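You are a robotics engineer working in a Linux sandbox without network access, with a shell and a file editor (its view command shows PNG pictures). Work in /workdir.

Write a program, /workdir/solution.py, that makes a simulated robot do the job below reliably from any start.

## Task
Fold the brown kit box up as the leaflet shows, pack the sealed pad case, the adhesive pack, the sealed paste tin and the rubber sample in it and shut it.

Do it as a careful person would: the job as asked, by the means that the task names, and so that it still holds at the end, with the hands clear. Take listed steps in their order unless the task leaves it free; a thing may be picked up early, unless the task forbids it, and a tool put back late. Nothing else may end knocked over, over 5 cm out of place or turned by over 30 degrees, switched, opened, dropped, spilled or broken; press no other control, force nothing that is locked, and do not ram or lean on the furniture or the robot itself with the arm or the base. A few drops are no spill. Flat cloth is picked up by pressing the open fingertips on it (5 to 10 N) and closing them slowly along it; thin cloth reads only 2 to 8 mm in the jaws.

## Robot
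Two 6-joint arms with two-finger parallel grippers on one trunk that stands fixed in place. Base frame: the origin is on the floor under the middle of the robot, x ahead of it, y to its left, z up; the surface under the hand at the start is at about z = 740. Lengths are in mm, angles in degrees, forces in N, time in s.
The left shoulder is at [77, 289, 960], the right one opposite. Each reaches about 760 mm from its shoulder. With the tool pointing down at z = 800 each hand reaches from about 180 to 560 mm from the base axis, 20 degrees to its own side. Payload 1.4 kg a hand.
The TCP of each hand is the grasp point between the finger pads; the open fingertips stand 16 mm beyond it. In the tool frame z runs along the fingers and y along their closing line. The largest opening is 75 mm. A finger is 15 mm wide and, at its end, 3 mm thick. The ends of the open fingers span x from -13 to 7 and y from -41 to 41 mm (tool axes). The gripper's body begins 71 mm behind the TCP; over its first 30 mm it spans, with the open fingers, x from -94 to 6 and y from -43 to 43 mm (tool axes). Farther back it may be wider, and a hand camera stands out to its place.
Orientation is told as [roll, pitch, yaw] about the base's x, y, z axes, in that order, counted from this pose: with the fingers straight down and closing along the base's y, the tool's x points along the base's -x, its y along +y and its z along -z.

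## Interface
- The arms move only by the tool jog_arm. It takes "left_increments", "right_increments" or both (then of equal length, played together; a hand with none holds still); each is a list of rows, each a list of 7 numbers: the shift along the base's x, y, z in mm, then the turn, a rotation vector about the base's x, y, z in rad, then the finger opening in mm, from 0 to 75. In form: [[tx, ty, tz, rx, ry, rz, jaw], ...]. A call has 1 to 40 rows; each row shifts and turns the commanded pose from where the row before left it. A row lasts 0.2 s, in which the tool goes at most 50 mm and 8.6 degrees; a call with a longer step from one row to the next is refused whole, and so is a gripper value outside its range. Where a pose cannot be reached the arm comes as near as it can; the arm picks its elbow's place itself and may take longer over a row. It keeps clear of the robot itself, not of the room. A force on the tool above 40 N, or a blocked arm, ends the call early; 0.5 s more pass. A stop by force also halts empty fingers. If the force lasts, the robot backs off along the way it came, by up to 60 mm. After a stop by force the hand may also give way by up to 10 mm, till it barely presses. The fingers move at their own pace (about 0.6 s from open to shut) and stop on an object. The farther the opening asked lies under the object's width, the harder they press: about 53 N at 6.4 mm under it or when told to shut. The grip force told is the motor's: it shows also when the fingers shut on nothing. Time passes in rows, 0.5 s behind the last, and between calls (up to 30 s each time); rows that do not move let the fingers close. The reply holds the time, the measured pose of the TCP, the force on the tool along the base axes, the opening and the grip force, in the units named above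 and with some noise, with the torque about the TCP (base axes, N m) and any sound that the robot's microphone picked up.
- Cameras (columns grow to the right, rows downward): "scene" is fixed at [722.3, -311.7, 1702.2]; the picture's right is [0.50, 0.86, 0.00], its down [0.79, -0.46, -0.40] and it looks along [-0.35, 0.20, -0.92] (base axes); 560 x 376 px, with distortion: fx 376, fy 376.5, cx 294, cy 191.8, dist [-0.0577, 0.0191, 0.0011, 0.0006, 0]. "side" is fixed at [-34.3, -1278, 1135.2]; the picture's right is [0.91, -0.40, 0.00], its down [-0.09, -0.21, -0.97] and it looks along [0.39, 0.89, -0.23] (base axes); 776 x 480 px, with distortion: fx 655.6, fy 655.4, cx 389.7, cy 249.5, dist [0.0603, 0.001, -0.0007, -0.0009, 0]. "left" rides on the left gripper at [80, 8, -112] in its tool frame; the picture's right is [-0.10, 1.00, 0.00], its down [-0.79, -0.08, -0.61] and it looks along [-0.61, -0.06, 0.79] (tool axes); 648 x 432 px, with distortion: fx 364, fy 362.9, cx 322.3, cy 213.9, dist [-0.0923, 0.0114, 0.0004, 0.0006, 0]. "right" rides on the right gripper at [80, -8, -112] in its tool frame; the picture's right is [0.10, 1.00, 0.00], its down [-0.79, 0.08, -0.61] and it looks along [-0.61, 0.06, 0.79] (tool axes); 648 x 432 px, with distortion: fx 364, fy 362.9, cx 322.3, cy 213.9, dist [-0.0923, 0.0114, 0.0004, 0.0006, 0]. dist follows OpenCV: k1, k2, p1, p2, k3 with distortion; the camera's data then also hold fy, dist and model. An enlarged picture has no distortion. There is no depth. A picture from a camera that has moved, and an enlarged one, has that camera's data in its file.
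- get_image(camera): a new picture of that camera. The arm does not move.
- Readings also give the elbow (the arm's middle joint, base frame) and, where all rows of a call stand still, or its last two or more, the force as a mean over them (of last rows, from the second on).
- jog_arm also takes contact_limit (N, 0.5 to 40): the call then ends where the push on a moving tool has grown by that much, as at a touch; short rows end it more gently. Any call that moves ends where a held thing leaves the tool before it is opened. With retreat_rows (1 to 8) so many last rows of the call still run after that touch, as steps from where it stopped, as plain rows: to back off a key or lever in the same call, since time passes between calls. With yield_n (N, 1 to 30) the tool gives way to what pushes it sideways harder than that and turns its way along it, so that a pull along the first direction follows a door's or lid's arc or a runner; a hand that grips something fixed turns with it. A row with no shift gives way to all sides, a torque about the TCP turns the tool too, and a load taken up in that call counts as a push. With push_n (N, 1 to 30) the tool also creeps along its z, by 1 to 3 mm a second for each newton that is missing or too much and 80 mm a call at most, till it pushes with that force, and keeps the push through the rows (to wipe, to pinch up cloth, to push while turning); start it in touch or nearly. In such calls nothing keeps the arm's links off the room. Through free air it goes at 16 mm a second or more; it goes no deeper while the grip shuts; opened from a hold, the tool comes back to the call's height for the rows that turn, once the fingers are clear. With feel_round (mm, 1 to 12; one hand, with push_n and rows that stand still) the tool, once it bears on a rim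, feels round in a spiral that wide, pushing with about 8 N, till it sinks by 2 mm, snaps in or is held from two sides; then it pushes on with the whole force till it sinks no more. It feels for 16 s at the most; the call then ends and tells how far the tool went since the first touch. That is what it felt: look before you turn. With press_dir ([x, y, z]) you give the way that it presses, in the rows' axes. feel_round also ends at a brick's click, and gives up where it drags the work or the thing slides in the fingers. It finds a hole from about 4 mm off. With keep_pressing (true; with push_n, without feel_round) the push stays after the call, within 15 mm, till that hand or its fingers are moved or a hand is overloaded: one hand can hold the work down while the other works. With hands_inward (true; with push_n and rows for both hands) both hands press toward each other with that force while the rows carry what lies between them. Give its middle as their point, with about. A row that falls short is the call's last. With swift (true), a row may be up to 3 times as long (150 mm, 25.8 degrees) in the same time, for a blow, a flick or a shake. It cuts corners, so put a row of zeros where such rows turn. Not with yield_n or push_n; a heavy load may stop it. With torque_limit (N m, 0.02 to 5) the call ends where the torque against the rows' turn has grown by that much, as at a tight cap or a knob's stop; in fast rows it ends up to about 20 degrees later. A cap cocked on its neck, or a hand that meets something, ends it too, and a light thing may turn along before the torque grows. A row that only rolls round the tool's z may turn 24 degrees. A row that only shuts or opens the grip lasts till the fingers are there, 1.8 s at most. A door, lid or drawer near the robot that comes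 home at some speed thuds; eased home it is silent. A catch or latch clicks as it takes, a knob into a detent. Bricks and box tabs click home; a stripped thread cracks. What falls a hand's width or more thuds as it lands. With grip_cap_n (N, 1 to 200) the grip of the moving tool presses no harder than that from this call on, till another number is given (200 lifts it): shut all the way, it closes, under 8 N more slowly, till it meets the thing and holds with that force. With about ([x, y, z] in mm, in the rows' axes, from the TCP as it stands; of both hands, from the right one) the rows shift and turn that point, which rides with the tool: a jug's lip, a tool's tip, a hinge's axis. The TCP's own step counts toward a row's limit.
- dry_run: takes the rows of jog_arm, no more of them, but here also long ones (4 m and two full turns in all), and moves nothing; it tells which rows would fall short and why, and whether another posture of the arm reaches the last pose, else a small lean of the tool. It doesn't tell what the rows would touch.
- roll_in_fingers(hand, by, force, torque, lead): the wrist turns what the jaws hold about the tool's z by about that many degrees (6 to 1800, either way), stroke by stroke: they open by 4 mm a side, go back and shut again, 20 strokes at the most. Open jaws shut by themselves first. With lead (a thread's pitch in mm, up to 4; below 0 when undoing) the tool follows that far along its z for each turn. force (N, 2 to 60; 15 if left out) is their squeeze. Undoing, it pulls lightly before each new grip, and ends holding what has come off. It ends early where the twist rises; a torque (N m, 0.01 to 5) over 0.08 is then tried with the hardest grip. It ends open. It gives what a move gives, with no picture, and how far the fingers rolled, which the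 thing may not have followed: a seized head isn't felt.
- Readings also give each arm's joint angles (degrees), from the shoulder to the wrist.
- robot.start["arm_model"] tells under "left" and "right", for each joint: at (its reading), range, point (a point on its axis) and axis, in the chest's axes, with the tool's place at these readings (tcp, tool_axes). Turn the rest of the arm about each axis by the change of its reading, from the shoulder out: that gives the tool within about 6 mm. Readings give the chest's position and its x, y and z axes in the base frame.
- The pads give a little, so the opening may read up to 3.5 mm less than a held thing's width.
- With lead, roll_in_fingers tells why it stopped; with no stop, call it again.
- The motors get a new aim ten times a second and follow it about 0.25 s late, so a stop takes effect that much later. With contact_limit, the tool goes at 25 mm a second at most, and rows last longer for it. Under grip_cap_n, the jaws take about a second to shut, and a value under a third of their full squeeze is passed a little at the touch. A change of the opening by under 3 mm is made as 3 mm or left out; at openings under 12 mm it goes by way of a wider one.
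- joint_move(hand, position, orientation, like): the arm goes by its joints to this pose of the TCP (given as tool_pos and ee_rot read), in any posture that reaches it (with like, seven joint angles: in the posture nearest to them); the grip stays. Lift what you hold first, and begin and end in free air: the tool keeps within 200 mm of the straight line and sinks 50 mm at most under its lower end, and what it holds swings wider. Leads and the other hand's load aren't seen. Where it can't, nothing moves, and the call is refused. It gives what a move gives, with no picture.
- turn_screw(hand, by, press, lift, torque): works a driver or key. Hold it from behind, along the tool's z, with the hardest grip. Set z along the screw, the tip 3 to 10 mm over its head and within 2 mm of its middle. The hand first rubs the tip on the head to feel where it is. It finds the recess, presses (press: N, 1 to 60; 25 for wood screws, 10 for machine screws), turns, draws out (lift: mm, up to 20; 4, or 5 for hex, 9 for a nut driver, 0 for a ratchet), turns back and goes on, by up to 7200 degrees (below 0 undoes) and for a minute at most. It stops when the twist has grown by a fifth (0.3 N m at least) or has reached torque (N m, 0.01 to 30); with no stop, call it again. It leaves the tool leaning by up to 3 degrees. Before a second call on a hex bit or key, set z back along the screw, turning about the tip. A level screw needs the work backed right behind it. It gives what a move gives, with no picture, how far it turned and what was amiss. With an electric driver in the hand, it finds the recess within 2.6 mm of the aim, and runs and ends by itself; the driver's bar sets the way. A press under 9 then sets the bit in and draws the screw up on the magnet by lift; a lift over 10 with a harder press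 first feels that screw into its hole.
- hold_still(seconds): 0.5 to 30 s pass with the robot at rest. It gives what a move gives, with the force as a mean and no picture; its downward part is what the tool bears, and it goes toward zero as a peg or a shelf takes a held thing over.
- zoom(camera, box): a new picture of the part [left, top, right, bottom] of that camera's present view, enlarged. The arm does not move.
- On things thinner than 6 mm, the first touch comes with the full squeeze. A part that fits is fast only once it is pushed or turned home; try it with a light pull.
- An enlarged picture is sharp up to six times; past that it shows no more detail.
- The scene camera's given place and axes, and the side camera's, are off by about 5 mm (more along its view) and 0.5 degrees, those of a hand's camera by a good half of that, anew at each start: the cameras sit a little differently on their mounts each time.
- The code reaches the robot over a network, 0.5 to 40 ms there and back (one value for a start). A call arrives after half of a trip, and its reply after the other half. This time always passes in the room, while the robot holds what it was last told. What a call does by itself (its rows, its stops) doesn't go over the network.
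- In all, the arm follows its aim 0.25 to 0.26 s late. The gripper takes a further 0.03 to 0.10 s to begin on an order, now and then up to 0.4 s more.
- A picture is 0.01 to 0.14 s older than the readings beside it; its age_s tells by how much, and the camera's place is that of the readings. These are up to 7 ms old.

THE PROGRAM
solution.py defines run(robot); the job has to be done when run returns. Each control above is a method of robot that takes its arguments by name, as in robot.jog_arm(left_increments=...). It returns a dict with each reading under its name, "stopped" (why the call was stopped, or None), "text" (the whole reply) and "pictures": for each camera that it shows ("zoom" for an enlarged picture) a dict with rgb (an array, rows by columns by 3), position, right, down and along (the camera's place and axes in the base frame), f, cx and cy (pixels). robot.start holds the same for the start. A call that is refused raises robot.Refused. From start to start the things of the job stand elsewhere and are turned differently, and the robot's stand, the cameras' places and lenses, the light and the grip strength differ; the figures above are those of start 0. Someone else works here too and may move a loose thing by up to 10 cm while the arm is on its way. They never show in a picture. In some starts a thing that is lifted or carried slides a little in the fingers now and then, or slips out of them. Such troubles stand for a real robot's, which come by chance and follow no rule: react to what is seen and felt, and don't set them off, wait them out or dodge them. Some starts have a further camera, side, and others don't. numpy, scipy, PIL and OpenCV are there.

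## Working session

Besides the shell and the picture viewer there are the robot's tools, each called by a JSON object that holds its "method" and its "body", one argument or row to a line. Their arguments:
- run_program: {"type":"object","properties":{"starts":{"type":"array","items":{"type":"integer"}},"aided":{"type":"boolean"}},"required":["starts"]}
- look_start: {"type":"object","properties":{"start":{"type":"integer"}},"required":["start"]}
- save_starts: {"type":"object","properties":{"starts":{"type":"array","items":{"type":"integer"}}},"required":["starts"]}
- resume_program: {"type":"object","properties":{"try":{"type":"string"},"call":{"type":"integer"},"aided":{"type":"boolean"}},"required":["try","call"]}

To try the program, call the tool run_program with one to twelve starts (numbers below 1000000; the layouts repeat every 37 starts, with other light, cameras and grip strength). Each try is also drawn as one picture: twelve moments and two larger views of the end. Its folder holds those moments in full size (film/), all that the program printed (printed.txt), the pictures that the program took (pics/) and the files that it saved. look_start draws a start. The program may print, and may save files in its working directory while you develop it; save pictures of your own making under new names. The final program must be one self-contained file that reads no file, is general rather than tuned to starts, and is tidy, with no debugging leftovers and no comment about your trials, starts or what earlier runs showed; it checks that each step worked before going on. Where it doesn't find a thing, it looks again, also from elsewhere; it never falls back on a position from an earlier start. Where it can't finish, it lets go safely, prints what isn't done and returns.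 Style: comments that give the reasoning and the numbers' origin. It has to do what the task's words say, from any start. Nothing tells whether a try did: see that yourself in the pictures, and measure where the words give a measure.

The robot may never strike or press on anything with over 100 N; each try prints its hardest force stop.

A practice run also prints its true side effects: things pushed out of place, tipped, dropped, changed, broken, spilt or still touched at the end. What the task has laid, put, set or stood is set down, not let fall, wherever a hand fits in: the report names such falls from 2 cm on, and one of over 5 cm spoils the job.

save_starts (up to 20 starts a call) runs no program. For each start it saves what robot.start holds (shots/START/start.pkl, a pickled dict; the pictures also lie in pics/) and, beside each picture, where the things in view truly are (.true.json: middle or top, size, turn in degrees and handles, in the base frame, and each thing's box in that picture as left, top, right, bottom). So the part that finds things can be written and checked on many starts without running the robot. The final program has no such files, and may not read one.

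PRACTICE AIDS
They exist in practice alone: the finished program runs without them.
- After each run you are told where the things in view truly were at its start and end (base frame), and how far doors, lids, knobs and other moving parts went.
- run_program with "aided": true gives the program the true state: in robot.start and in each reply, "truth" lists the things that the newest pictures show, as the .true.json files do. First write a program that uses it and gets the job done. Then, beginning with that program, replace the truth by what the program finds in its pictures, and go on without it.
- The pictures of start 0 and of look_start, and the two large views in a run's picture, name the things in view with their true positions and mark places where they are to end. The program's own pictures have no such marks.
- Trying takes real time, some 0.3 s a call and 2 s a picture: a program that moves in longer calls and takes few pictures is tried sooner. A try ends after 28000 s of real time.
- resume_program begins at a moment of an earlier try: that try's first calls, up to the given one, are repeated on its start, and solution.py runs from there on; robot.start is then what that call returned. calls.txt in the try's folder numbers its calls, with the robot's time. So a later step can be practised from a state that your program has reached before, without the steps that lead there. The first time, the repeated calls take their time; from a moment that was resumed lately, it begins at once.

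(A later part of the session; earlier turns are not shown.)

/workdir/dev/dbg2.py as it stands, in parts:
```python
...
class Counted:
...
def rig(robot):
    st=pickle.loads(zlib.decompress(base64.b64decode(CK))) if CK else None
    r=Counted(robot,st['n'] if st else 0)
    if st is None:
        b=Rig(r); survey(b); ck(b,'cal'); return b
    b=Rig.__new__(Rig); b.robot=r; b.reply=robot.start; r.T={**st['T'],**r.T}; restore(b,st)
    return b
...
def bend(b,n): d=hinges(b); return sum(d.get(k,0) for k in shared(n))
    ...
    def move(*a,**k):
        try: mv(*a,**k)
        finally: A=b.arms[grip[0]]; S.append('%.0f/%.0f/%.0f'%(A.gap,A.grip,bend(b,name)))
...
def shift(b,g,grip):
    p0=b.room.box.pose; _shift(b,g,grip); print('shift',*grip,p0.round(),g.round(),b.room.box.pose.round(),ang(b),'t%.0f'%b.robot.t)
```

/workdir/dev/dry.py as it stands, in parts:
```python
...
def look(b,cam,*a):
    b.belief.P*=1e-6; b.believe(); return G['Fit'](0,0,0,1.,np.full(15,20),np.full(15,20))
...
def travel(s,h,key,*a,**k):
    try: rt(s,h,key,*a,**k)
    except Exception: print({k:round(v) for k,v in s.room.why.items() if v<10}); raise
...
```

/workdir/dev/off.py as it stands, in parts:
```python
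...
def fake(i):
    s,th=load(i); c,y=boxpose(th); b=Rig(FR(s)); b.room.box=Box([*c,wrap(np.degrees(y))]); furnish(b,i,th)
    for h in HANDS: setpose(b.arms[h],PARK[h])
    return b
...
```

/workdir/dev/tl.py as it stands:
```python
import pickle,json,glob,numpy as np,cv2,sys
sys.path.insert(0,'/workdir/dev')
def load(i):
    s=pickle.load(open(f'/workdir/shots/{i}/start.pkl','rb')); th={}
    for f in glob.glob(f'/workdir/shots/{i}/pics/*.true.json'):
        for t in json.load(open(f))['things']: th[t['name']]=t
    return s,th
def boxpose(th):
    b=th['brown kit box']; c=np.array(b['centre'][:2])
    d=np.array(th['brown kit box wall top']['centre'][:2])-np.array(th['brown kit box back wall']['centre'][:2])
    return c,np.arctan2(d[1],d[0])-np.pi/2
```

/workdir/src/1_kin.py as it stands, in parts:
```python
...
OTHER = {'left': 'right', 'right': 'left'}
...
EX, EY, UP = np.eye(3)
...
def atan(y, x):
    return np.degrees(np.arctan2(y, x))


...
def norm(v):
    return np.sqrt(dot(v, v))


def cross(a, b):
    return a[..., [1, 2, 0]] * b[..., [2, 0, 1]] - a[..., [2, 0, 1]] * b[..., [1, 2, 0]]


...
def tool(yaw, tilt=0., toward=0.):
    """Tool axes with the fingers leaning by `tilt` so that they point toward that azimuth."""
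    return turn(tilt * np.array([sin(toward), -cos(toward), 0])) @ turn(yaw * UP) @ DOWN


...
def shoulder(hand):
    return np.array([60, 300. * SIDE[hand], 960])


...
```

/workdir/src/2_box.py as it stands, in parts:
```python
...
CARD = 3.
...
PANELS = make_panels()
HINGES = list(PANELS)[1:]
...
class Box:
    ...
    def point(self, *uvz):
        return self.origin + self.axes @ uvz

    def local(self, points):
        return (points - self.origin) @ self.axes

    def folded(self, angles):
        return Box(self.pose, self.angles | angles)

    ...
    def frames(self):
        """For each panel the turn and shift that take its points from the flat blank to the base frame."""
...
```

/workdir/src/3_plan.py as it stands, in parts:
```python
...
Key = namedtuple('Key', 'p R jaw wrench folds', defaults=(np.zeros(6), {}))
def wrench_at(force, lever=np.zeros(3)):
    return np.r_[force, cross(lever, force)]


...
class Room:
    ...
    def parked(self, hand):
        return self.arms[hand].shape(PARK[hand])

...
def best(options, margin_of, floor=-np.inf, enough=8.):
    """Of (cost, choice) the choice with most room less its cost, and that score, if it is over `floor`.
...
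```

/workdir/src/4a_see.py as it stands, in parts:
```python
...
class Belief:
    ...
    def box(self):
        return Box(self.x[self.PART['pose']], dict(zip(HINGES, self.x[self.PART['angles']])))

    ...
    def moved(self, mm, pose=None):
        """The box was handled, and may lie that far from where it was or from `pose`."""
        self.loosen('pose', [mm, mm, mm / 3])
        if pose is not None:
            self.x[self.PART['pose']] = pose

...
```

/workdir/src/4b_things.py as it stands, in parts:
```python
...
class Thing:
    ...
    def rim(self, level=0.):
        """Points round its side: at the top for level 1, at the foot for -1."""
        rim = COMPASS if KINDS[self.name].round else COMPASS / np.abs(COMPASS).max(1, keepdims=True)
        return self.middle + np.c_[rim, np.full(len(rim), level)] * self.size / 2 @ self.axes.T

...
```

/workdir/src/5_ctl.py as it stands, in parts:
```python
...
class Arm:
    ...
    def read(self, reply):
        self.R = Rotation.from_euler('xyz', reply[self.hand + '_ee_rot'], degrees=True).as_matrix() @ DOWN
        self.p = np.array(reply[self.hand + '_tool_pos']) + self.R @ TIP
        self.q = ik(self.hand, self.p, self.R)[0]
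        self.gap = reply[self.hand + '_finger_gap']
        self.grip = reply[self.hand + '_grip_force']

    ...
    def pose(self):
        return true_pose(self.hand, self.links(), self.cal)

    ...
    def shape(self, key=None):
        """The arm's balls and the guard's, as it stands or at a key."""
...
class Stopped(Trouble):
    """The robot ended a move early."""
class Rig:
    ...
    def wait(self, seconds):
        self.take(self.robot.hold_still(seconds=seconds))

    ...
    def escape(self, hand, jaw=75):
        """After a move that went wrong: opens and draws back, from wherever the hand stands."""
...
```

```bash
cd /workdir; cat src/4a_see.py src/4b_things.py
```

```text
# ---------------------------------------------------------------- seeing the box

# A hand camera's place (from the tip) and axes in the tool frame, from the task's figures.
MOUNT = {'left': (np.array([80, 8, -128.]), turn(np.degrees([-.4964, -.5474, 1.6015]))),
         'right': (np.array([80, -8, -128.]), turn(np.degrees([-.5333, -.4837, 1.4155])))}
CARD_TAN = .42    # card is this much redder than the grey bench, as log(R/B), under any colour cast


class Picture:
    """A picture without its distortion. `links` are the arm's angles if the camera rides on one."""

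    def __init__(self, camera, data):
        self.camera, self.links = camera, None
        self.position = np.array(data['position'], float)
        self.axes = Rotation.from_matrix(np.stack([data['right'], data['down'], data['along']], 1)).as_matrix()
        self.f, self.centre = .94 * data['f'], np.array([data['cx'], data['cy']])
        lens, ideal = (np.array([[fx, 0, data['cx']], [0, fy, data['cy']], [0, 0, 1.]])
                       for fx, fy in ((data['f'], data.get('fy', data['f'])), (self.f, self.f)))
        height, width = data['rgb'].shape[:2]
        x, y = cv2.initUndistortRectifyMap(lens, np.array(data.get('dist', [0.] * 5), float), None, ideal,
                                           (width, height), cv2.CV_32FC1)
        rgb = cv2.remap(data['rgb'].astype(np.float32), x, y, cv2.INTER_LINEAR, borderMode=cv2.BORDER_REPLICATE)
        self.logs = np.log(cv2.GaussianBlur(rgb, (0, 0), .8) + 12)
        self.tan, self.light = self.logs[..., 0] - self.logs[..., 2], self.logs.mean(-1)
        self.free = ((x > 1) & (y > 1) & (x < width - 2) & (y < height - 2)).astype(np.float32)

    def pixels(self, points, eye, axes):
        seen = (points - eye) @ axes
        return (self.f * seen[..., :2] / np.maximum(seen[..., 2:], 1) + self.centre).clip(-9e3, 9e3).astype(np.float32)

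    def hide(self, balls, radii, eye, axes):
        """Blanks out what these balls cover."""
        depth = (balls - eye) @ axes[:, 2]
        for pixel, radius, z, reach in zip(self.pixels(balls, eye, axes), radii, depth, norm(balls - eye)):
            if z > radius + 12 and reach < 1.7 * z:
                cv2.circle(self.free, tuple(int(c) for c in pixel), int(self.f * radius * reach / z ** 2), 0, -1)


def sample(image, pixels):
    return cv2.remap(image, pixels[..., 0], pixels[..., 1], cv2.INTER_LINEAR)


def make_marks():
    """Points every 6 mm along the panels' outlines: their panel, place and outward normal when flat."""
    marks = []
    for index, panel in enumerate(PANELS.values()):
        for a, b in zip(panel.outline, np.roll(panel.outline, -1, 0)):
            count = int(norm(b - a) / 6)
            normal = np.array([b[1] - a[1], a[0] - b[0]]) / norm(b - a)
            marks += [(index, *(a + (b - a) * (i + .5) / count), 0, *normal, 0) for i in range(count)]
    marks = np.array(marks)
    return marks[:, 0].astype(int), marks[:, 1:4], marks[:, 4:]


def carries(hinge, name):
    return name is not None and (name == hinge or carries(hinge, PANELS[name].parent))


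MARK_PANEL, MARK_PLACE, MARK_NORMAL = make_marks()
CARRIES = np.array([[carries(hinge, name) for hinge in HINGES] for name in PANELS])
Edges = namedtuple('Edges', 'panel point across wide outline slope')


def visible_edges(box, eye):
    """The card's edges as seen from `eye`. `across` leads off the panel in the picture. An `outline` edge
    has the bench behind it, a `wide` one more than a slit of it; the others have more card behind them.
    `slope` is the shift along `across` for a shift or turn of the camera and a turn of each crease."""
    R, t = (np.array(part) for part in zip(*box.frames().values()))
    k, flat_eye = MARK_PANEL, np.einsum('pi,pij->pj', eye - t, R)
    upper = (flat_eye[k, 2] > CARD / 2) != (dot(flat_eye[k] - MARK_PLACE, MARK_NORMAL) > 0)
    flat = MARK_PLACE + CARD * upper[:, None] * UP
    across = cross(cross(UP, MARK_NORMAL), flat - flat_eye[k])
    across *= (np.sign(dot(across, 4 * MARK_NORMAL + (upper[:, None] - .5) * CARD * UP)) / norm(across))[:, None]
    ray, across = np.einsum('nij,nj->ni', R[k], flat - flat_eye[k]), np.einsum('nij,nj->ni', R[k], across)

    # How far behind the edge the line of sight meets each other panel: at the edge and 2.5 and 7 mm beside it.
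    rays = ray + np.array([0, 2.5, 7])[:, None, None] * across
    behind = np.full((len(R), 3, len(k)), np.inf)
    for j, (normal, offset) in enumerate(BOUNDS.values()):
        way = rays @ R[j]
        reach = (CARD / 2 - flat_eye[j, 2]) / (way[..., 2] + 1e-9)
        met = ((flat_eye[j, :2] + reach[..., None] * way[..., :2]) @ normal.T < offset).all(-1) & (reach > 0) & (k != j)
        behind[j] = np.where(met, (reach - 1) * norm(ray), np.inf)
    at, near, far = behind.min(0)
    angled = np.abs(dot(R[k, :, 2], R[behind[:, 1].argmin(0), :, 2])) < cos(30)
    keep = (at > -4) & (near > -6) & ((near > 12) | angled)

    k, ray, across = k[keep], ray[keep], across[keep]
    parents = [list(PANELS).index(PANELS[name].parent) for name in HINGES]
    pivots = np.array([R[j] @ PANELS[name].pivot + t[j] for j, name in zip(parents, HINGES)])
    axes = np.array([R[j] @ PANELS[name].axis for j, name in zip(parents, HINGES)])
    folding = (cross(eye + ray, across) @ axes.T - across @ cross(axes, pivots).T) * CARRIES[k]
    slope = np.c_[-across, np.radians(-cross(ray, across)), np.radians(folding)]
    return Edges(k, eye + ray, across, np.isinf(np.minimum(near, far))[keep], np.isinf(near)[keep], slope)


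def edge_noise(pixel_mm, wide, outline):
    """Where card lies behind card, either side of the 3 mm cut face may be taken for the edge."""
    return .5 * pixel_mm + np.where(wide, .4, np.where(outline, .9, 1.5))


Fit = namedtuple('Fit', 'score change information share found sought')


def fit_edges(picture, eye, axes, angles, spread, change):
    """Moves the camera (relative to the box) and the creases until the model's edges lie on the picture's.
    `spread` is the covariance of that change. The search across each edge narrows step by step."""
    prior, steps, search = np.linalg.inv(spread), np.linspace(-1, 1, 33), spread
    for shrink in .6 * .3 ** np.arange(6):
        here, turned = eye + change[:3], turn(change[3:6]) @ axes
        edges = visible_edges(Box([0, 0, 0], dict(zip(HINGES, angles + change[6:]))), here)
        pixel_mm = (edges.point - here) @ turned[:, 2] / picture.f
        doubt = np.sqrt(dot(edges.slope @ search, edges.slope))
        reach = np.minimum(2 * doubt + 2 + 1.5 * pixel_mm, 45)
        use = (sample(picture.free, picture.pixels(edges.point[None], here, turned))[0] > .99) & (pixel_mm > .05)
        use &= edges.wide | (reach < np.where(edges.outline, 4, 14))
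        if use.sum() < 15:
            return Fit(-np.inf, change, 0 * prior, 0., *np.zeros((2, len(PANELS))))
        panel, point, across, wide, outline, slope = (part[use] for part in edges)
        pixel_mm, doubt, reach = pixel_mm[use], doubt[use], reach[use]
        offsets, half = reach[:, None] * steps, np.maximum(1.5 * pixel_mm, reach / 16)[:, None]
        on, off = (picture.pixels(point[:, None] + (offsets + s * half)[..., None] * across[:, None], here, turned)
                   for s in (-1, 1))
        # Card against the bench shows in the colour, card against card only in the brightness.
        strength = np.where(outline[:, None], (sample(picture.tan, on) - sample(picture.tan, off)) / .3,
                            np.abs(sample(picture.light, on) - sample(picture.light, off)) / .14)
        strength *= np.minimum(sample(picture.free, on), sample(picture.free, off)) > .99
        best = (np.sqrt(strength.clip(0)) * (1 - .25 * steps ** 2)).argmax(1)
        rows = np.arange(len(best))
        offset, clear = offsets[rows, best], strength[rows, best] > .3
        noise = edge_noise(pixel_mm, wide, outline)
        move = np.zeros(len(change))
        for scale in (.7, .4, .25, .15):
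            miss = (offset - slope @ move) / np.maximum(1.5 * noise, scale * doubt)
            weight = clear / (1 + miss ** 2) ** 2 / (noise ** 2 + (.1 * doubt) ** 2) / 6    # neighbours err alike
            information = slope.T @ (slope * weight[:, None])
            move = np.linalg.solve(information + prior, slope.T @ (weight * offset) - prior @ change)
        change = change + move
        search = np.linalg.inv(information + prior) + .3 * shrink * spread
    found = clear & (np.abs(offset - slope @ move) < 1.8 * noise)
    score = ((found - .5) * np.where(wide, 1, .5)).sum() - change @ prior @ change / 2
    counts = (np.bincount(panel, which, len(PANELS)) for which in (found, np.ones(len(panel))))
    return Fit(score, change, information, found[wide].sum() / max(wide.sum(), 20), *counts)


class Belief:
    """One Kalman filter for both arms' calibration, the scene camera's, the box's place and its creases."""

    PART = {'left': np.arange(18), 'right': np.arange(18, 36), 'scene': np.arange(36, 42),
            'pose': np.arange(42, 45), 'angles': np.arange(45, 45 + len(HINGES))}
    NOISE = np.r_[np.full(3, .7), np.full(3, .12), np.full(len(HINGES), .2)]    # what no calibration explains

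    def __init__(self):
        spread = np.r_[CAL_SPREAD, CAL_SPREAD, 6, 6, 6, .5, .5, .5, np.zeros(3 + len(HINGES))]
        self.x, self.P = np.zeros(len(spread)), np.diag(spread ** 2)
        self.x[self.PART['pose']] = 420, -160, 0    # only the middle of the first search
        self.random = np.random.default_rng(0)

    def box(self):
        return Box(self.x[self.PART['pose']], dict(zip(HINGES, self.x[self.PART['angles']])))

    def creases(self, name):
        return self.PART['angles'][[HINGES.index(crease) for crease in shared(name)]]

    def doubt(self, name):
        return np.sqrt(self.P[np.ix_(self.creases(name), self.creases(name))].sum())

    def loosen(self, part, spread):
        self.P[self.PART[part], self.PART[part]] += np.square(spread)

    def moved(self, mm, pose=None):
        """The box was handled, and may lie that far from where it was or from `pose`."""
        self.loosen('pose', [mm, mm, mm / 3])
        if pose is not None:
            self.x[self.PART['pose']] = pose

    def folded(self, name, angle, spread):
        i = self.creases(name)
        self.P[i], self.P[:, i] = 0, 0
        self.x[i], self.P[np.ix_(i, i)] = angle / len(i), (spread / len(i)) ** 2

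    def camera(self, picture, x=None):
        cal = (self.x if x is None else x)[self.PART[picture.camera]]
        if picture.links is None:
            return picture.position + cal[:3], turn(cal[3:]) @ picture.axes
        p, R = true_pose(picture.camera, picture.links, cal)
        place, axes = MOUNT[picture.camera]
        return p + R @ (place + cal[6:9]), R @ turn(cal[9:12]) @ axes

    def update(self, picture, tries=6):
        """Fits the box in a picture from several first guesses. Returns the fit if it is good enough to use."""
        def relative(x):
            (eye, axes), box = self.camera(picture, x), Box(x[self.PART['pose']])
            return box.local(eye) + TABLE * UP, box.axes.T @ axes

        eye, axes = relative(self.x)

        def change_for(x):
            p, R = relative(x)
            return np.r_[p - eye, turn_of(R @ axes.T), (x - self.x)[self.PART['angles']]]

        def linear(x):
            H, at = np.zeros((len(self.NOISE), len(x))), change_for(x)
            H[6:, self.PART['angles']] = np.eye(len(HINGES))
            for i in np.r_[self.PART[picture.camera], self.PART['pose']]:
                H[:, i] = (change_for(x + .01 * np.eye(len(x))[i]) - at) / .01
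            spread = H @ self.P @ H.T + np.diag(self.NOISE ** 2)
            return at, H, spread, self.P @ H.T @ np.linalg.inv(spread)

        if picture.links is not None:
            self.loosen(picture.camera, .025 * CAL_SPREAD)    # the errors change with the posture
        at, H, spread, gain = linear(self.x)
        draws = self.random.multivariate_normal(at, spread, 4 * tries) * 1.2
        fits = []
        for draw in np.r_[[at], np.stack([draws, -draws], 1).reshape(-1, len(at))]:
            fits.append(fit_edges(picture, eye, axes, self.x[self.PART['angles']], spread, draw))
            fit = max(fits, key=lambda one: one.score)
            if len(fits) >= tries and fit.share > .75:
                break
        if fit.share < .6:
            return None
        x = self.x + gain @ fit.change
        at, H, spread, gain = linear(x)
        self.x = self.x + gain @ (fit.change - at + H @ (x - self.x))
        self.P = self.P - gain @ (spread - np.linalg.inv(np.linalg.inv(spread) + fit.information)) @ gain.T
        self.P = (self.P + self.P.T) / 2
        return fit

    def doubt_after(self, hand, key):
        """How unsure (mm and degrees) the box's place and creases would still be after a look from there."""
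        eye, axes = key.p + key.R @ MOUNT[hand][0], key.R @ MOUNT[hand][1]
        edges = visible_edges(self.box(), eye)
        x, y, z = ((edges.point - eye) @ axes).T
        x, y = np.abs(x) / np.maximum(z, 1), y / np.maximum(z, 1)
        # The open fingers fill the lower part of the picture, but for a strip between them.
        free = (x < .85) & (y > -.55) & ((y < -.17 + .7 * np.maximum(x - .35, 0)) | ((x < .17) & (y < .2)))
        if (free & edges.wide).sum() < 35:
            return np.inf
        weight = free * np.where(edges.wide, 1, .3) / edge_noise(z / 340, edges.wide, edges.outline) ** 2 / 6
        place, _, yaw = np.diag(self.P)[self.PART['pose']]
        prior = np.r_[place + 4, place + 4, 4, .1, .1, yaw + .1, np.diag(self.P)[self.PART['angles']] + .04]
        after = np.diag(np.linalg.inv(np.diag(1 / prior) + edges.slope.T @ (edges.slope * weight[:, None])))
        return np.sqrt(after[:2].sum() / 2 + after[6:].sum())

    def search(self, pictures, reach, swing):
        """Tries the box everywhere within `reach` mm and `swing` degrees: card is wanted just inside its
        outline and none just outside."""
        box, views = self.box(), []
        for picture in pictures:
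            eye, axes = self.camera(picture)
            edges = visible_edges(box, eye)
            point, across = edges.point[edges.wide][::4], edges.across[edges.wide][::4]
            points = box.local(np.concatenate([point - 14 * across, point - 35 * across, point + 14 * across]))
            bright = (picture.light > np.log(80)) & (picture.free > 0)
            grey = np.percentile(picture.tan[bright], 25) if bright.any() else 0.
            card = np.abs(picture.tan - grey - CARD_TAN) < .2
            evidence = cv2.GaussianBlur((2. * card - 1).astype(np.float32) * picture.free, (0, 0), picture.f / 90)
            views.append((picture, eye, axes, evidence, points, np.repeat([.5, .5, -1], len(point))))
        pose = box.pose
        for mm, degrees, count in ((reach, swing, 29), (24, 6, 9)):
            line = np.linspace(-mm, mm, count)
            places = np.array([(pose[0] + x, pose[1] + y, TABLE) for x in line for y in line])
            yaws = pose[2] + np.linspace(-degrees, degrees, count)
            scores = np.array([sum(sample(evidence, picture.pixels(places[:, None] + points @ turn(yaw * UP).T, eye, axes))
                                   @ signs for picture, eye, axes, evidence, points, signs in views) for yaw in yaws])
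            i, j = np.unravel_index(scores.argmax(), scores.shape)
            pose = np.array([*places[j, :2], yaws[i]])
        self.moved(14, pose)


# ---------------------------------------------------------------- seeing the things and the bench

# Sizes as measured in pictures. A hue is the direction of (log R/G, log G/B) from the bench's grey,
# and `tint` about half its length; the card lies at 45 degrees, between the tin and the pack.
Kind = namedtuple('Kind', 'size round hue leeway tint')
KINDS = {'pad case': Kind((62, 46, 18), False, 223, 25, .13), 'adhesive pack': Kind((75, 32, 20), False, 82, 20, .3),
         'paste tin': Kind((46, 46, 19), True, 2, 20, .22), 'rubber sample': Kind((40, 40, 18), True, 145, 25, .19)}
COMPASS = np.stack([cos(np.arange(0, 360, 15)), sin(np.arange(0, 360, 15))], 1)


class Thing:
    def __init__(self, name, pose, foot=TABLE):
        self.name, self.pose, self.size = name, np.array(pose, float), np.array(KINDS[name].size, float)
        self.middle = np.array([*pose[:2], foot + self.size[2] / 2])
        self.axes = turn(pose[2] * UP)

    def rim(self, level=0.):
        """Points round its side: at the top for level 1, at the foot for -1."""
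        rim = COMPASS if KINDS[self.name].round else COMPASS / np.abs(COMPASS).max(1, keepdims=True)
        return self.middle + np.c_[rim, np.full(len(rim), level)] * self.size / 2 @ self.axes.T

    def distance(self, points):
        local = (points - self.middle) @ self.axes
        out = np.abs(local) - self.size / 2
        if KINDS[self.name].round:
            out = np.stack([norm(local[..., :2]) - self.size[0] / 2, out[..., 2]], -1)
        return norm(np.maximum(out, 0)) + np.minimum(out.max(-1), 0)


def patches(picture, name):
    """The outlines of the patches that have this thing's colour."""
    kind, colour = KINDS[name], -np.diff(picture.logs)
    grey = (norm(colour) < .15) & (picture.light > np.log(60)) & (picture.free > 0)
    colour = colour - (np.median(colour[grey], 0) if grey.any() else 0)
    like = (np.abs(wrap(atan(colour[..., 1], colour[..., 0]) - kind.hue)) < kind.leeway) & (norm(colour) > kind.tint)
    like = cv2.morphologyEx((like & (picture.free > 0)).astype(np.uint8), cv2.MORPH_CLOSE, np.ones((5, 5)))
    outlines = cv2.findContours(like, cv2.RETR_EXTERNAL, cv2.CHAIN_APPROX_SIMPLE)[0]
    return [outline[:, 0].astype(float) for outline in outlines if cv2.contourArea(outline) > 25]


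def on_level(picture, pixel, eye, axes, z):
    ray = axes @ [*((pixel - picture.centre) / picture.f), 1]
    return eye + ray * (z - eye[2]) / min(ray[2], -.05)


def find_thing(picture, eye, axes, name, foot=TABLE):
    """Fits the thing's shape to each patch by how far both reach in 24 directions. Other things of its
    colour, and the thing itself when it is partly hidden, don't fit."""
    best = 1, None
    for outline in patches(picture, name):
        reach = (outline @ COMPASS.T).max(0) + .5
        middle = on_level(picture, (outline.min(0) + outline.max(0)) / 2, eye, axes, foot + 10)
        pixel_mm = (middle - eye) @ axes[:, 2] / picture.f
        if not 30 < np.ptp(outline, axis=0).max() * pixel_mm < 120 or np.abs(middle[:2] - [430, 0]).max() > 480:
            continue

        def misses(pose):
            thing = Thing(name, pose, foot)
            seen = (np.r_[thing.rim(1), thing.rim(-1)] - eye) @ axes
            miss = ((picture.f * seen[:, :2] / seen[:, 2:] + picture.centre) @ COMPASS.T).max(0) - reach
            return miss - np.clip(miss.mean(), -1, 1)    # blur swells or shrinks a patch by a pixel

        for yaw in [0] if KINDS[name].round else [0, 45, 90, 135]:
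            fit = least_squares(misses, [*middle[:2], yaw], diff_step=1e-4, max_nfev=15)
            miss = np.sqrt(np.mean(fit.fun ** 2)) / (.8 + 1 / pixel_mm)
            if miss < best[0]:
                best = miss, Thing(name, fit.x, foot)
    return best[1]


def find_step(views, box, image, xs, ys):
    """The steps in `image` along lines across the bench, as the median over each line, where neither
    card nor arms cover it."""
    points = np.stack(np.broadcast_arrays(xs[:, None], ys, TABLE), -1)
    bare = np.min(list(box.distances(points).values()), 0) > 12
    steps = []
    for picture, eye, axes in views:
        before, behind = (picture.pixels(points + dx * EX, eye, axes) for dx in (-5, 5))
        seen = bare & (np.minimum(sample(picture.free, before), sample(picture.free, behind)) > .99)
        steps.append(np.where(seen, sample(image(picture), behind) - sample(image(picture), before), np.nan))
    steps = [line[~np.isnan(line)] for line in np.concatenate(steps, 1)]
    return np.array([np.median(line) if len(line) > 10 else 0. for line in steps])


def find_bench(views, box):
    """The bench's edge shows as a step in brightness, and the leaflet's foot, 347 mm behind it, as one
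    in colour. Both run across in front of the robot."""
    x, y = box.pose[:2]
    xs = np.arange(x - 215, x - 90, 2)
    edge = np.abs(find_step(views, box, lambda picture: picture.light, xs, np.arange(y - 330, y + 300, 6)))
    foot = find_step(views, box, lambda picture: picture.tan, xs + 347, np.arange(y - 130, y + 130, 4))
    edge = xs[(np.sqrt(edge) + 2 * np.sqrt(foot.clip(0))).argmax()]
    return Bench(edge, edge + 347, y - 350)
```

View /workdir/start0/pics/000_scene.png

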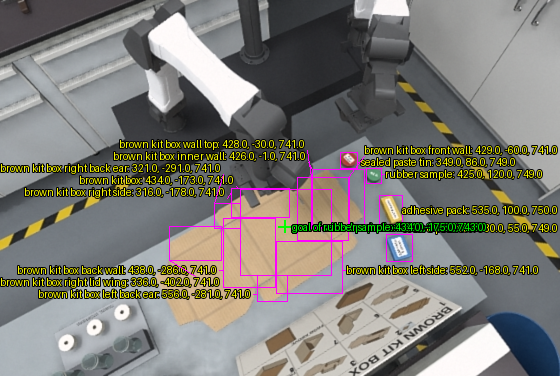

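```bash
cd /workdir
cat runs/049_start33/printed.txt | cut -c1-260; ls runs/049_start33 runs/049_start33/film
```

```text
CK cal 30
[ 394.4 -205.3  -19.8] [ 253.4  600.4 -551.3] ['paste tin', 'pad case', 'rubber sample', 'adhesive pack']
mode 1
Lift far r 0 -1 40 | 53/10/0 28/0/6 0/24/5 => 5 d 7 -5 1 t72
Lift far r 0 1 40 | 51/15/5 48/9/47 48/9/25 => 18 d 1 0 -1 t97
Climb far r 0 -1 40 | 2/53/86 2/53/88 2/54/88 2/53/129 2/52/92 75/0/75 => 75 d 1 -1 0 t129
mode 2
Lift near r 0 1 40 | 52/15/0 50/2/42 52/0/17 => 17 d 0 2 0 t151
Climb near r 0 1 40 | 20/53/42 2/53/86 2/53/87 2/53/129 2/53/91 75/0/75 => 75 d -5 1 -1 t182
CK sides 110
mode 0
Lift inner r 0 1 40 | 50/9/1 50/4/44 50/5/23 => 13 d 2 5 0 t202
Lift inner r 0 1 40 | 50/9/13 48/2/56 49/6/35 => 20 d 1 1 0 t225
   look 158 right 0.84 inner:65/72~1
Climb inner r -45 1 40 | 2/53/86 2/53/88 2/53/88 2/53/129 2/53/92 75/0/72 => 72 d -2 1 0 t253
mode 1
   look 160 right 0.78 inner:65/72~1
shift near 0 1 0 [ 399. -200.  -20.] [ 379. -208.    0.] [ 404. -198.  -21.] inner=70 near=75 far=74 t266
   look 168 right 0.88 inner:65/72~1
shift near 0 1 0 [ 404. -198.  -21.] [ 379. -207.    0.] [ 405. -199.  -21.] inner=70 near=75 far=74 t277
   look 176 right 0.88 inner:66/72~1
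   look 182 right 0.88 inner:66/72~1
shift near 0 1 0 [ 405. -199.  -21.] [ 379. -207.    0.] [ 407. -200.  -21.] inner=70 near=75 far=74 t288
TROUBLE no room for the hands (near wing)
mode 2
Lift fw r -30 1 40 | 46/12/1 45/0/14 45/0/14 => 14 d 1 -3 1 t321
Climb fw r -30 -1 40 | 7/53/66 2/53/87 2/53/87 2/52/130 2/53/92 74/0/75 => 75 d 5 -1 0 t351
Flatten fw r -30 -1 28 | 42/6/119 64/0/77 => 77 d -6 6 -1 t384
Flatten fw r -30 -1 28 | 41/6/110 64/0/77 => 77 d -7 7 -1 t419
Flatten fw r -30 -1 28 | 41/2/146 63/0/90 => 88 d -2 4 0 t455
Flatten fw r -30 -1 28 | 39/0/158 55/0/105 => 95 d 0 0 0 t491
mode 0
   look 271 right 0.92 inner:66/71~1
shift far 0 -1 0 [ 399. -186.  -22.] [ 364. -134.    0.] [ 395. -184.  -22.] inner=70 near=74 far=75 fw=95 t504
   look 279 right 0.95 inner:66/71~1
   look 285 right 0.78 inner:66/71~1
shift far 0 -1 0 [ 395. -184.  -22.] [ 364. -134.    0.] [ 393. -183.  -21.] inner=70 near=74 far=75 fw=95 t517
   look 287 right 0.95 inner:66/71~1
shift far 0 -1 0 [ 393. -183.  -21.] [ 364. -134.    0.] [ 389. -183.  -21.] inner=70 near=74 far=75 fw=95 t528
TROUBLE no room for the hands (flap)
runs/049_start33:
calls.txt
ck_cal.pkl
ck_sides.pkl
film
film.png
looks.pkl
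pics
printed.txt
solution.py

runs/049_start33/film:
00_0s.png
01_24s.png
02_49s.png
03_79s.png
04_102s.png
05_132s.png
06_164s.png
07_208s.png
08_261s.png
09_346s.png
10_436s.png
11_531s.png
```

View /workdir/runs/049_start33/film/11_531s.png

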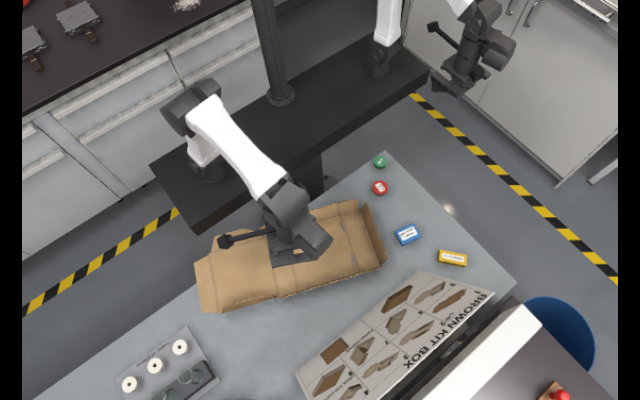

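```bash
cd /workdir; sed -n 160,168p runs/049_start33/calls.txt | cut -c1-400; python3 - <<'EOF'
import pickle,json,glob
t=json.load(open(glob.glob('shots/0/pics/*scene.true.json')[0]))
for x in (t if isinstance(t,list) else t.get('things',t)): print(x)
EOF
```

```text
160 256.9 s get_image
161 258.6 s jog_arm
162 260.7 s jog_arm
163 261.8 s jog_arm
164 263.2 s jog_arm
165 265.9 s jog_arm
166 265.9 s get_image
167 268.6 s jog_arm
168 268.6 s get_image
{'name': 'brown kit box', 'centre': [434.0, -173.0, 741.0], 'size': [183.0, 173.0, 3.0], 'yaw': -178.0, 'tilt': 0, 'foot_top_z': [740.0, 743.0], 'box': [240, 189, 331, 275]}
{'name': 'sealed pad case', 'centre': [630.0, 55.0, 749.0], 'size': [62.0, 46.0, 18.0], 'yaw': 165.0, 'tilt': 0, 'foot_top_z': [740.0, 758.0], 'box': [386, 234, 412, 261]}
{'name': 'brown kit box inside', 'top': [434.0, -175.0, 743.0], 'size': [156.0, 136.0], 'yaw': -178.0}
{'name': 'adhesive pack', 'centre': [535.0, 100.0, 750.0], 'size': [75.0, 32.0, 20.0], 'yaw': -12.0, 'tilt': 0, 'foot_top_z': [740.0, 760.0], 'box': [379, 195, 402, 225]}
{'name': 'sealed paste tin', 'centre': [349.0, 86.0, 749.0], 'size': [46.0, 46.0, 19.0], 'yaw': -170.0, 'tilt': 0, 'foot_top_z': [740.0, 759.0], 'box': [340, 152, 357, 168]}
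{'name': 'rubber sample', 'centre': [425.0, 120.0, 749.0], 'size': [40.0, 40.0, 18.0], 'yaw': 32.0, 'tilt': 0, 'foot_top_z': [740.0, 758.0], 'box': [366, 168, 381, 183]}
{'name': 'brown kit box right side', 'centre': [316.0, -178.0, 741.0], 'moves': 'turns', 'axis': [-0.04, 1.0, 0.0], 'pivot': [342.0, -177.0, 741.0], 'now': 0.0, 'shut_open': [90.0, 0.0], 'box': [231, 188, 289, 217]}
{'name': 'brown kit box right back ear', 'centre': [321.0, -291.0, 741.0], 'handles': [[326.0, -313.0, 741.0]], 'moves': 'turns', 'axis': [-1.0, -0.04, 0.0], 'pivot': [319.0, -261.0, 741.0], 'now': 0.0, 'shut_open': [90.0, 0.0], 'box': [214, 203, 240, 228]}
{'name': 'brown kit box right front ear', 'centre': [311.0, -66.0, 741.0], 'handles': [[314.0, -43.0, 741.0]], 'moves': 'turns', 'axis': [1.0, 0.04, 0.0], 'pivot': [311.0, -95.0, 741.0], 'now': -0.0, 'shut_open': [90.0, 0.0]}
{'name': 'brown kit box back wall', 'centre': [438.0, -286.0, 741.0], 'moves': 'turns', 'axis': [-1.0, -0.04, 0.0], 'pivot': [437.0, -260.0, 741.0], 'now': -0.0, 'shut_open': [90.0, 0.0], 'box': [223, 218, 275, 287]}
{'name': 'brown kit box inner wall', 'centre': [426.0, -1.0, 741.0], 'handles': [[425.0, 17.0, 741.0]], 'moves': 'turns', 'axis': [1.0, 0.04, 0.0], 'pivot': [427.0, -27.0, 741.0], 'now': -0.0, 'shut_open': [90.0, 0.0], 'box': [312, 169, 364, 227]}
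{'name': 'brown kit box front wall', 'centre': [429.0, -60.0, 741.0], 'moves': 'turns', 'axis': [1.0, 0.04, 0.0], 'pivot': [430.0, -87.0, 741.0], 'now': -0.0, 'shut_open': [90.0, 0.0], 'box': [297, 177, 348, 240]}
{'name': 'brown kit box wall top', 'centre': [428.0, -30.0, 741.0], 'moves': 'turns', 'axis': [1.0, 0.04, 0.0], 'pivot': [428.0, -34.0, 741.0], 'now': -0.0, 'shut_open': [90.0, 0.0], 'box': [311, 177, 349, 228]}
{'name': 'brown kit box left side', 'centre': [552.0, -168.0, 741.0], 'moves': 'turns', 'axis': [0.04, -1.0, 0.0], 'pivot': [525.0, -169.0, 741.0], 'now': 0.0, 'shut_open': [90.0, 0.0], 'box': [276, 241, 342, 293]}
{'name': 'brown kit box right lid wing', 'centre': [336.0, -402.0, 741.0], 'handles': [[320.0, -415.0, 741.0]], 'moves': 'turns', 'axis': [-0.04, 1.0, 0.0], 'pivot': [356.0, -398.0, 741.0], 'now': 0.0, 'shut_open': [90.0, 0.0], 'box': [169, 226, 221, 260]}
{'name': 'brown kit box left back ear', 'centre': [556.0, -281.0, 741.0], 'handles': [[547.0, -304.0, 741.0]], 'moves': 'turns', 'axis': [-1.0, -0.04, 0.0], 'pivot': [556.0, -251.0, 741.0], 'now': 0.0, 'shut_open': [90.0, 0.0], 'box': [257, 275, 287, 301]}
```

```bash
cd /workdir; cat dev/furn.py; cat > /tmp/t.py <<'EOF'
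exec(open('/workdir/dev/off.py').read())
for i in range(37):
    b=fake(i); r=b.room; box=r.box.folded({'near':75,'far':75})
    h=box.point(91.5,83,0); 
    T=np.array([t.rim() for t in r.things.values()]).reshape(-1,3)
    print(i,box.pose.round(),np.array(r.bench).round(),'ff R%.0f L%.0f'%(norm((h-shoulder('right'))[:2]),norm((h-shoulder('left'))[:2])),'items v%.0f y%.0f..%.0f x%.0f..%.0f'%(box.local(T)[:,1].min(),T[:,1].min(),T[:,1].max(),T[:,0].min(),T[:,0].max()))
EOF
python3 /tmp/t.py
```

```text
def furnish(b,i,th,G=globals()):
    x,y=b.room.box.pose[:2]; e,k=pickle.load(open('/workdir/dev/bench.pkl','rb'))[i]; e=e if i==31 else k-347
    b.room.bench=G['Bench'](x+e,x+e+347,y-350)
    for n in G['KINDS']:
        T=th.get(n) or th.get('sealed '+n)
        if T: b.room.things[n]=G['Thing'](n,[*T['centre'][:2],T['yaw']])
0 [ 434. -173.    2.] [ 301.  648. -523.] ff R509 L602 items v189 y25..140 x326..666
1 [ 487. -228.   19.] [ 350.  697. -578.] ff R518 L642 items v166 y-0..140 x388..719
2 [ 380. -113.   11.] [ 251.  598. -463.] ff R487 L504 items v206 y114..233 x275..506
3 [410. -85.  -3.] [ 251.  598. -435.] ff R534 L542 items v179 y102..249 x262..631
4 [ 342. -186.    9.] [ 201.  548. -536.] ff R417 L531 items v146 y-14..151 x265..600
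5 [ 395. -190.  -15.] [ 250.  597. -540.] ff R475 L621 items v225 y13..179 x306..605
6 [435. -67. -14.] [ 302.  649. -417.] ff R565 L574 items v270 y169..299 x376..672
7 [ 404. -225.  -10.] [ 251.  598. -575.] ff R470 L641 items v205 y-28..90 x269..598
8 [ 367. -127.  -18.] [ 200.  547. -477.] ff R476 L563 items v209 y96..255 x231..531
9 [ 427. -192.   13.] [ 302.  649. -542.] ff R485 L587 items v183 y22..145 x349..675
10 [ 435. -178.   -4.] [ 300.  647. -528.] ff R512 L621 items v254 y81..214 x363..692
11 [ 403. -174.  -35.] [ 252.  599. -524.] ff R487 L653 items v155 y47..226 x340..674
12 [446. -69.   4.] [ 301.  648. -419.] ff R570 L547 items v206 y146..302 x347..567
13 [ 413. -274.    7.] [ 250.  597. -624.] ff R450 L647 items v176 y-91..11 x250..560
14 [442. -72.  -9.] [ 301.  648. -422.] ff R568 L573 items v228 y145..262 x327..664
15 [ 440. -104.   15.] [ 301.  648. -454.] ff R538 L537 items v160 y105..245 x326..622
16 [ 397. -194.   -0.] [ 250.  597. -544.] ff R468 L594 items v224 y30..128 x262..598
17 [ 504. -156.   -3.] [ 351.  698. -506.] ff R584 L659 items v239 y77..229 x404..722
18 [349. -91.   9.] [ 204.  551. -441.] ff R477 L470 items v150 y86..285 x267..541
19 [ 460. -237.  -30.] [ 301.  648. -587.] ff R528 L730 items v137 y-38..130 x374..674
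20 [ 418. -260.   -9.] [ 251.  598. -610.] ff R474 L675 items v225 y-37..96 x306..589
21 [ 432. -239.  -10.] [ 251.  598. -589.] ff R493 L671 items v212 y-36..114 x306..590
22 [ 344. -228.   -1.] [ 203.  550. -578.] ff R407 L585 items v240 y7..150 x231..586
23 [ 490. -192.    2.] [ 351.  698. -542.] ff R554 L658 items v232 y41..194 x418..701
24 [401. -66. -16.] [ 250.  597. -416.] ff R536 L548 items v239 y162..311 x282..589
25 [ 510. -188.  -32.] [ 353.  700. -538.] ff R587 L738 items v131 y13..168 x421..715
26 [ 443. -145.   -6.] [ 252.  599. -495.] ff R534 L610 items v224 y74..166 x267..659
27 [ 498. -229.  -24.] [ 351.  698. -579.] ff R566 L741 items v202 y13..157 x370..651
28 [410. -86.   4.] [ 251.  598. -436.] ff R530 L526 items v223 y135..247 x307..673
29 [475. -53.   4.] [ 302.  649. -403.] ff R603 L566 items v215 y166..294 x416..686
30 [528. -64. -18.] [ 351.  698. -414.] ff R648 L661 items v165 y125..244 x398..658
31 [ 380. -146.   -4.] [ 250.  597. -496.] ff R477 L558 items v200 y51..194 x262..611
32 [ 421. -223.    3.] [ 302.  649. -573.] ff R477 L624 items v213 y-4..135 x322..623
33 [ 395. -208.  -20.] [ 250.  597. -558.] ff R470 L644 items v222 y-1..150 x260..675
34 [ 414. -182.    0.] [ 251.  598. -532.] ff R489 L598 items v217 y35..188 x267..499
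35 [ 452. -202.  -18.] [ 301.  648. -552.] ff R526 L678 items v153 y-9..149 x339..705
36 [ 324. -185.   -5.] [ 201.  548. -535.] ff R409 L547 items v153 y-23..119 x208..602
```

```bash
cd /workdir; cat > src/8_ears.py <<'EOF'


# ---------------------------------------------------------------- folding with two hands

EARS = [name for name in HINGES if name.endswith('ear')]


def hold_keys(box, hand, u, v, spin, tilt, side, force):
    """Shut fingers over a place on the flat card, on it, and pressing."""
    p = box.point(u, v, CARD)
    azimuth = atan(*(p - shoulder(hand))[1::-1])
    R = tool(azimuth + spin, tilt, azimuth + side)
    return [Key(p + 75 * UP - 20 * R[:, 2], R, 0), Key(p + 6 * UP, R, 0), Key(p, R, 0, wrench_at(-force * UP))]


def plan_hold(room, box, floor, hand, places, force, work, touch):
    """The best way for `hand` to pin the card at one of the places while the other one goes through `work`."""
    def margin_of(hold, need):
        keys = hold_keys(box, *hold)
        margin = room.margin(hand, keys, ('floor', 'front', 'top', 'inner'), need, room.parked(OTHER[hand]), box)
        if margin < need:
            return margin
        return min(margin, room.margin(OTHER[hand], work, touch, need, room.arms[hand].shape(keys[-1]), box))

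    return best([(rank / 2 + tilt / 20 + abs(side) / 60, (hand, *place, spin, tilt, side, force))
                 for rank, place in enumerate(places) for spin in (-70, 0, 70)
                 for tilt, side in ((0, 0), (20, 0), (20, -50), (20, 50), (38, 0), (38, -40), (38, 40))], margin_of, floor)


def hold(rig, plan):
    keys = hold_keys(rig.room.box, *plan)
    rig.travel(plan[0], keys[0])
    rig.move(plan[0], keys[1:2], rest=1)
    rig.move(plan[0], keys[2:], 4)


def let_go(rig, plan):
    keys = hold_keys(rig.room.box, *plan)
    rig.move(plan[0], [rig.arms[plan[0]].key()._replace(wrench=np.zeros(6)), *keys[1::-1]])


def ear_keys(box, name, flip, lead):
    """Over an ear, astride it, shut on it, turned round its crease to 150 degrees (it keeps about 82),
    and off it. The shutting fingers may already bend it by `lead`."""
    wall, (s, t), start = PANELS[name].parent, np.sign(PANELS[name].pivot[:2]), box.angles[name]

    def place(lean, angle, height):
        R, origin = box.folded({wall: lean, name: angle}).frames()[name]
        return origin + R @ [s * (91.5 + height), t * (83.3 + 44 + 4 * flip), CARD / 2], R

    def key(angle, jaw, press=0.):
        p, R = place(85, angle, 29)
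        x, z = flip * t * R[:, 1], -s * R[:, 0]
        return Key(p, np.stack([x, cross(z, x), z], 1), jaw, wrench_at(-press * UP), {name: angle})

    first, last = key(start + lead, 0), key(80, 40)
    astride = Key(place(box.angles[wall], start, 40)[0] * [1, 1, 0] + first.p[2] * UP, first.R, 50)
    return ([astride._replace(p=astride.p + 45 * UP), astride, first]
            + [key(angle, 0, 2) for angle in np.linspace(start + lead, 150, 9)[1:]]
            + [key(angle, 0) for angle in (125, 100, 80)] + [last, last._replace(p=last.p + 50 * UP)])


def plan_ear(room, box, floor, name):
    touch = name, PANELS[name].parent

    def margin_of(grip, need):
        return room.margin('right', ear_keys(box, name, *grip), touch, need, room.parked('left'), box)

    grip, score = best([(grip[1] / 10, grip) for grip in product((1, -1), (0, 15, 30))], margin_of, floor)
    if grip is None:
        return None, floor
    s, t = np.sign(PANELS[name].pivot[:2])
    places = [(-s * 55, 120), (0, 120), (-s * 55, 175), (0, 175)] if box.bend('inner') < 10 else [(-s * 45, 40), (0, 40)]
    pin, other = plan_hold(room, box, floor, 'left', places, 6, ear_keys(box, name, *grip), touch)
    return pin and (grip, pin), min(score, other)


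def fold_ear(rig, name, grip, pin):
    arm = rig.arms['right']
    try:
        keys = ear_keys(rig.room.box, name, *grip)
        rig.travel('right', keys[0], 1)
        rig.look('right')
        keys = ear_keys(rig.room.box, name, *grip)
        rig.move('right', keys[1:2])
        rig.move('right', keys[2:3], 4, rest=3)
        if arm.gap < 1:
            raise Stopped(f'the {name} was not caught')
        rig.move('right', keys[3:11], 14)
        rig.belief.folded(name, 80, 8)
        rig.wait(3)
        rig.move('right', keys[11:14], 14)
        rig.move('right', keys[14:15], rest=2)
        rig.move('right', keys[15:])
    except Stopped as stop:
        print(stop)
        rig.escape('right')
    rig.belief.moved(5)
    rig.belief.folded(PANELS[name].parent, rig.room.box.angles[PANELS[name].parent], 3)
EOF
cat > /tmp/t.py <<'EOF'
exec(open('/workdir/dev/off.py').read())
for i in map(int,sys.argv[1:]):
    b=fake(i); r=b.room; r.box=r.box.folded({'near':75,'far':75}); out=[]; t=time.time()
    for n in EARS:
        p,s=plan_ear(r,r.box,-np.inf,n); out.append('%s %s %.0f'%(n[0]+n.split()[1][0],p and (p[0],tuple(int(x) for x in p[1][1:6])),s))
        r.box=r.box.folded({n:80})
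    print(i,*out,'%.1fs'%(time.time()-t))
EOF
python3 /tmp/t.py 33 21 10 0 5 13 22 36 4 18 6 25
```

```text
Traceback (most recent call last):
  File "/tmp/t.py", line 5, in <module>
    p,s=plan_ear(r,r.box,-np.inf,n); out.append('%s %s %.0f'%(n[0]+n.split()[1][0],p and (p[0],tuple(int(x) for x in p[1][1:6])),s))
        ~~~~~~~~^^^^^^^^^^^^^^^^^^^
  File "/workdir/src/8_ears.py", line 69, in plan_ear
    grip, score = best([(grip[1] / 10, grip) for grip in product((1, -1), (0, 15, 30))], margin_of, floor)
                  ~~~~^^^^^^^^^^^^^^^^^^^^^^^^^^^^^^^^^^^^^^^^^^^^^^^^^^^^^^^^^^^^^^^^^^^^^^^^^^^^^^^^^^^^
  File "/workdir/src/3_plan.py", line 159, in best
    margin = margin_of(choice, max(min(score + cost, (score + cost) / 4), -4))
  File "/workdir/src/8_ears.py", line 67, in margin_of
    return room.margin('right', ear_keys(box, name, *grip), touch, need, room.parked('left'), box)
                                ~~~~~~~~^^^^^^^^^^^^^^^^^^
  File "/workdir/src/8_ears.py", line 57, in ear_keys
    astride = Key(place(box.angles[wall], start, 40)[0] * [1, 1, 0] + first.p[2] * UP, first.R, 50)
                        ~~~~~~~~~~^^^^^^
KeyError: 'floor'
```

```bash
cd /workdir; sed -i "s/name.endswith('ear')/name.endswith(' ear')/" src/8_ears.py; python3 /tmp/t.py 33 21 10 0 5 13 22 36 4 18 6 25
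```

```text
33 nf None -inf nb ((-1, 30), (0, 120, 0, 20, 0)) 5 ff ((1, 15), (-55, 120, 70, 38, 0)) 6 fb ((1, 0), (-55, 120, 70, 20, 0)) 7 4.6s
21 nf ((-1, 0), (55, 175, 0, 38, -40)) 3 nb ((-1, 0), (0, 120, 70, 20, 0)) 6 ff None -inf fb ((1, 0), (-55, 120, 70, 20, 0)) 7 2.1s
10 nf ((-1, 0), (55, 175, 0, 38, -40)) 3 nb ((-1, 0), (55, 120, 70, 20, 0)) 7 ff None -inf fb ((1, 0), (-55, 120, 70, 20, 0)) 7 3.3s
0 nf ((-1, 0), (55, 175, 0, 38, -40)) 4 nb ((-1, 0), (55, 120, -70, 20, 0)) 7 ff None -inf fb ((1, 0), (-55, 120, 70, 20, 0)) 7 2.2s
5 nf None -inf nb ((-1, 15), (55, 120, 70, 20, 0)) 6 ff ((1, 15), (-55, 120, 70, 38, 0)) 3 fb ((1, 0), (-55, 120, 70, 0, 0)) 8 4.3s
13 nf ((-1, 0), (55, 175, 0, 38, -40)) 4 nb ((-1, 0), (0, 120, 70, 20, 0)) 6 ff ((1, 0), (0, 175, -70, 38, 0)) 5 fb ((1, 0), (-55, 120, 70, 20, 0)) 7 3.1s
22 nf ((-1, 30), (55, 175, 0, 20, -50)) 1 nb ((-1, 30), (55, 120, -70, 20, 0)) -3 ff ((1, 15), (-55, 175, -70, 38, -40)) 4 fb ((1, 0), (-55, 175, -70, 0, 0)) 7 5.2s
36 nf ((-1, 30), (55, 175, 0, 20, -50)) -16 nb None -inf ff ((1, 15), (-55, 175, -70, 38, -40)) -11 fb ((1, 0), (-55, 175, 0, 0, 0)) 7 4.8s
4 nf None -inf nb ((-1, 0), (0, 120, 70, 0, 0)) 7 ff None -inf fb ((1, 0), (0, 175, -70, 0, 0)) 6 2.2s
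18 nf None -inf nb ((-1, 0), (0, 120, 70, 0, 0)) 8 ff None -inf fb ((1, 0), (0, 175, 70, 0, 0)) 6 2.5s
6 nf None -inf nb ((-1, 15), (55, 120, 0, 20, 0)) 5 ff None -inf fb ((1, 0), (-55, 120, 70, 0, 0)) 8 4.5s
25 nf None -inf nb ((-1, 30), (0, 120, 70, 38, 0)) 5 ff None -inf fb ((1, 0), (-55, 120, 70, 20, 0)) 6 0.4s
```

```bash
cd /workdir; cat > /tmp/t.py <<'EOF'
exec(open('/workdir/dev/off.py').read())
def why(r): return {k:round(v) for k,v in r.why.items() if v<3}
for i in map(int,sys.argv[1:]):
    b=fake(i); r=b.room; box=r.box=r.box.folded({'near':75,'far':75}); print(i,box.pose.round())
    for n in EARS[::2]:
        o=[]
        for g in product((1,-1),(0,30)):
            r.margin('right',ear_keys(box,n,*g),(n,PANELS[n].parent),-np.inf,r.parked('left'),box); o.append((g,why(r)))
        print('  ',n[0],*o)
EOF
python3 /tmp/t.py 33 21 0 4 18
```

```text
33 [ 395. -208.  -20.]
   n ((1, 0), {'joints': -122}) ((1, 30), {'joints': -128}) ((-1, 0), {}) ((-1, 30), {})
   f ((1, 0), {'joints': -21}) ((1, 30), {'reach': -1, 'joints': -1}) ((-1, 0), {'reach': -29, 'joints': -127}) ((-1, 30), {'reach': -10, 'joints': -127})
21 [ 432. -239.  -10.]
   n ((1, 0), {'joints': -123}) ((1, 30), {'joints': -124}) ((-1, 0), {}) ((-1, 30), {})
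   f ((1, 0), {'reach': -4, 'joints': -15}) ((1, 30), {'reach': -26, 'joints': -14, 'clutter': 0}) ((-1, 0), {'reach': -41, 'joints': -126}) ((-1, 30), {'reach': -20, 'joints': -126})
0 [ 434. -173.    2.]
   n ((1, 0), {'joints': -125}) ((1, 30), {'joints': -126}) ((-1, 0), {}) ((-1, 30), {})
   f ((1, 0), {'reach': -20, 'joints': -16}) ((1, 30), {'reach': -43, 'joints': -16}) ((-1, 0), {'reach': -54, 'joints': -127}) ((-1, 30), {'reach': -33, 'joints': -127})
4 [ 342. -186.    9.]
   n ((1, 0), {'joints': -122, 'platform': -26}) ((1, 30), {'joints': -125, 'platform': -48}) ((-1, 0), {'platform': -33}) ((-1, 30), {'platform': -19})
   f ((1, 0), {}) ((1, 30), {}) ((-1, 0), {'joints': -125}) ((-1, 30), {'joints': -125})
18 [349. -91.   9.]
   n ((1, 0), {'joints': -123, 'platform': -19}) ((1, 30), {'joints': -123, 'platform': -41}) ((-1, 0), {'platform': -28}) ((-1, 30), {'platform': -13})
   f ((1, 0), {'joints': -9}) ((1, 30), {'reach': -9, 'joints': -15}) ((-1, 0), {'reach': -30, 'joints': -124}) ((-1, 30), {'reach': -10, 'joints': -128})
```

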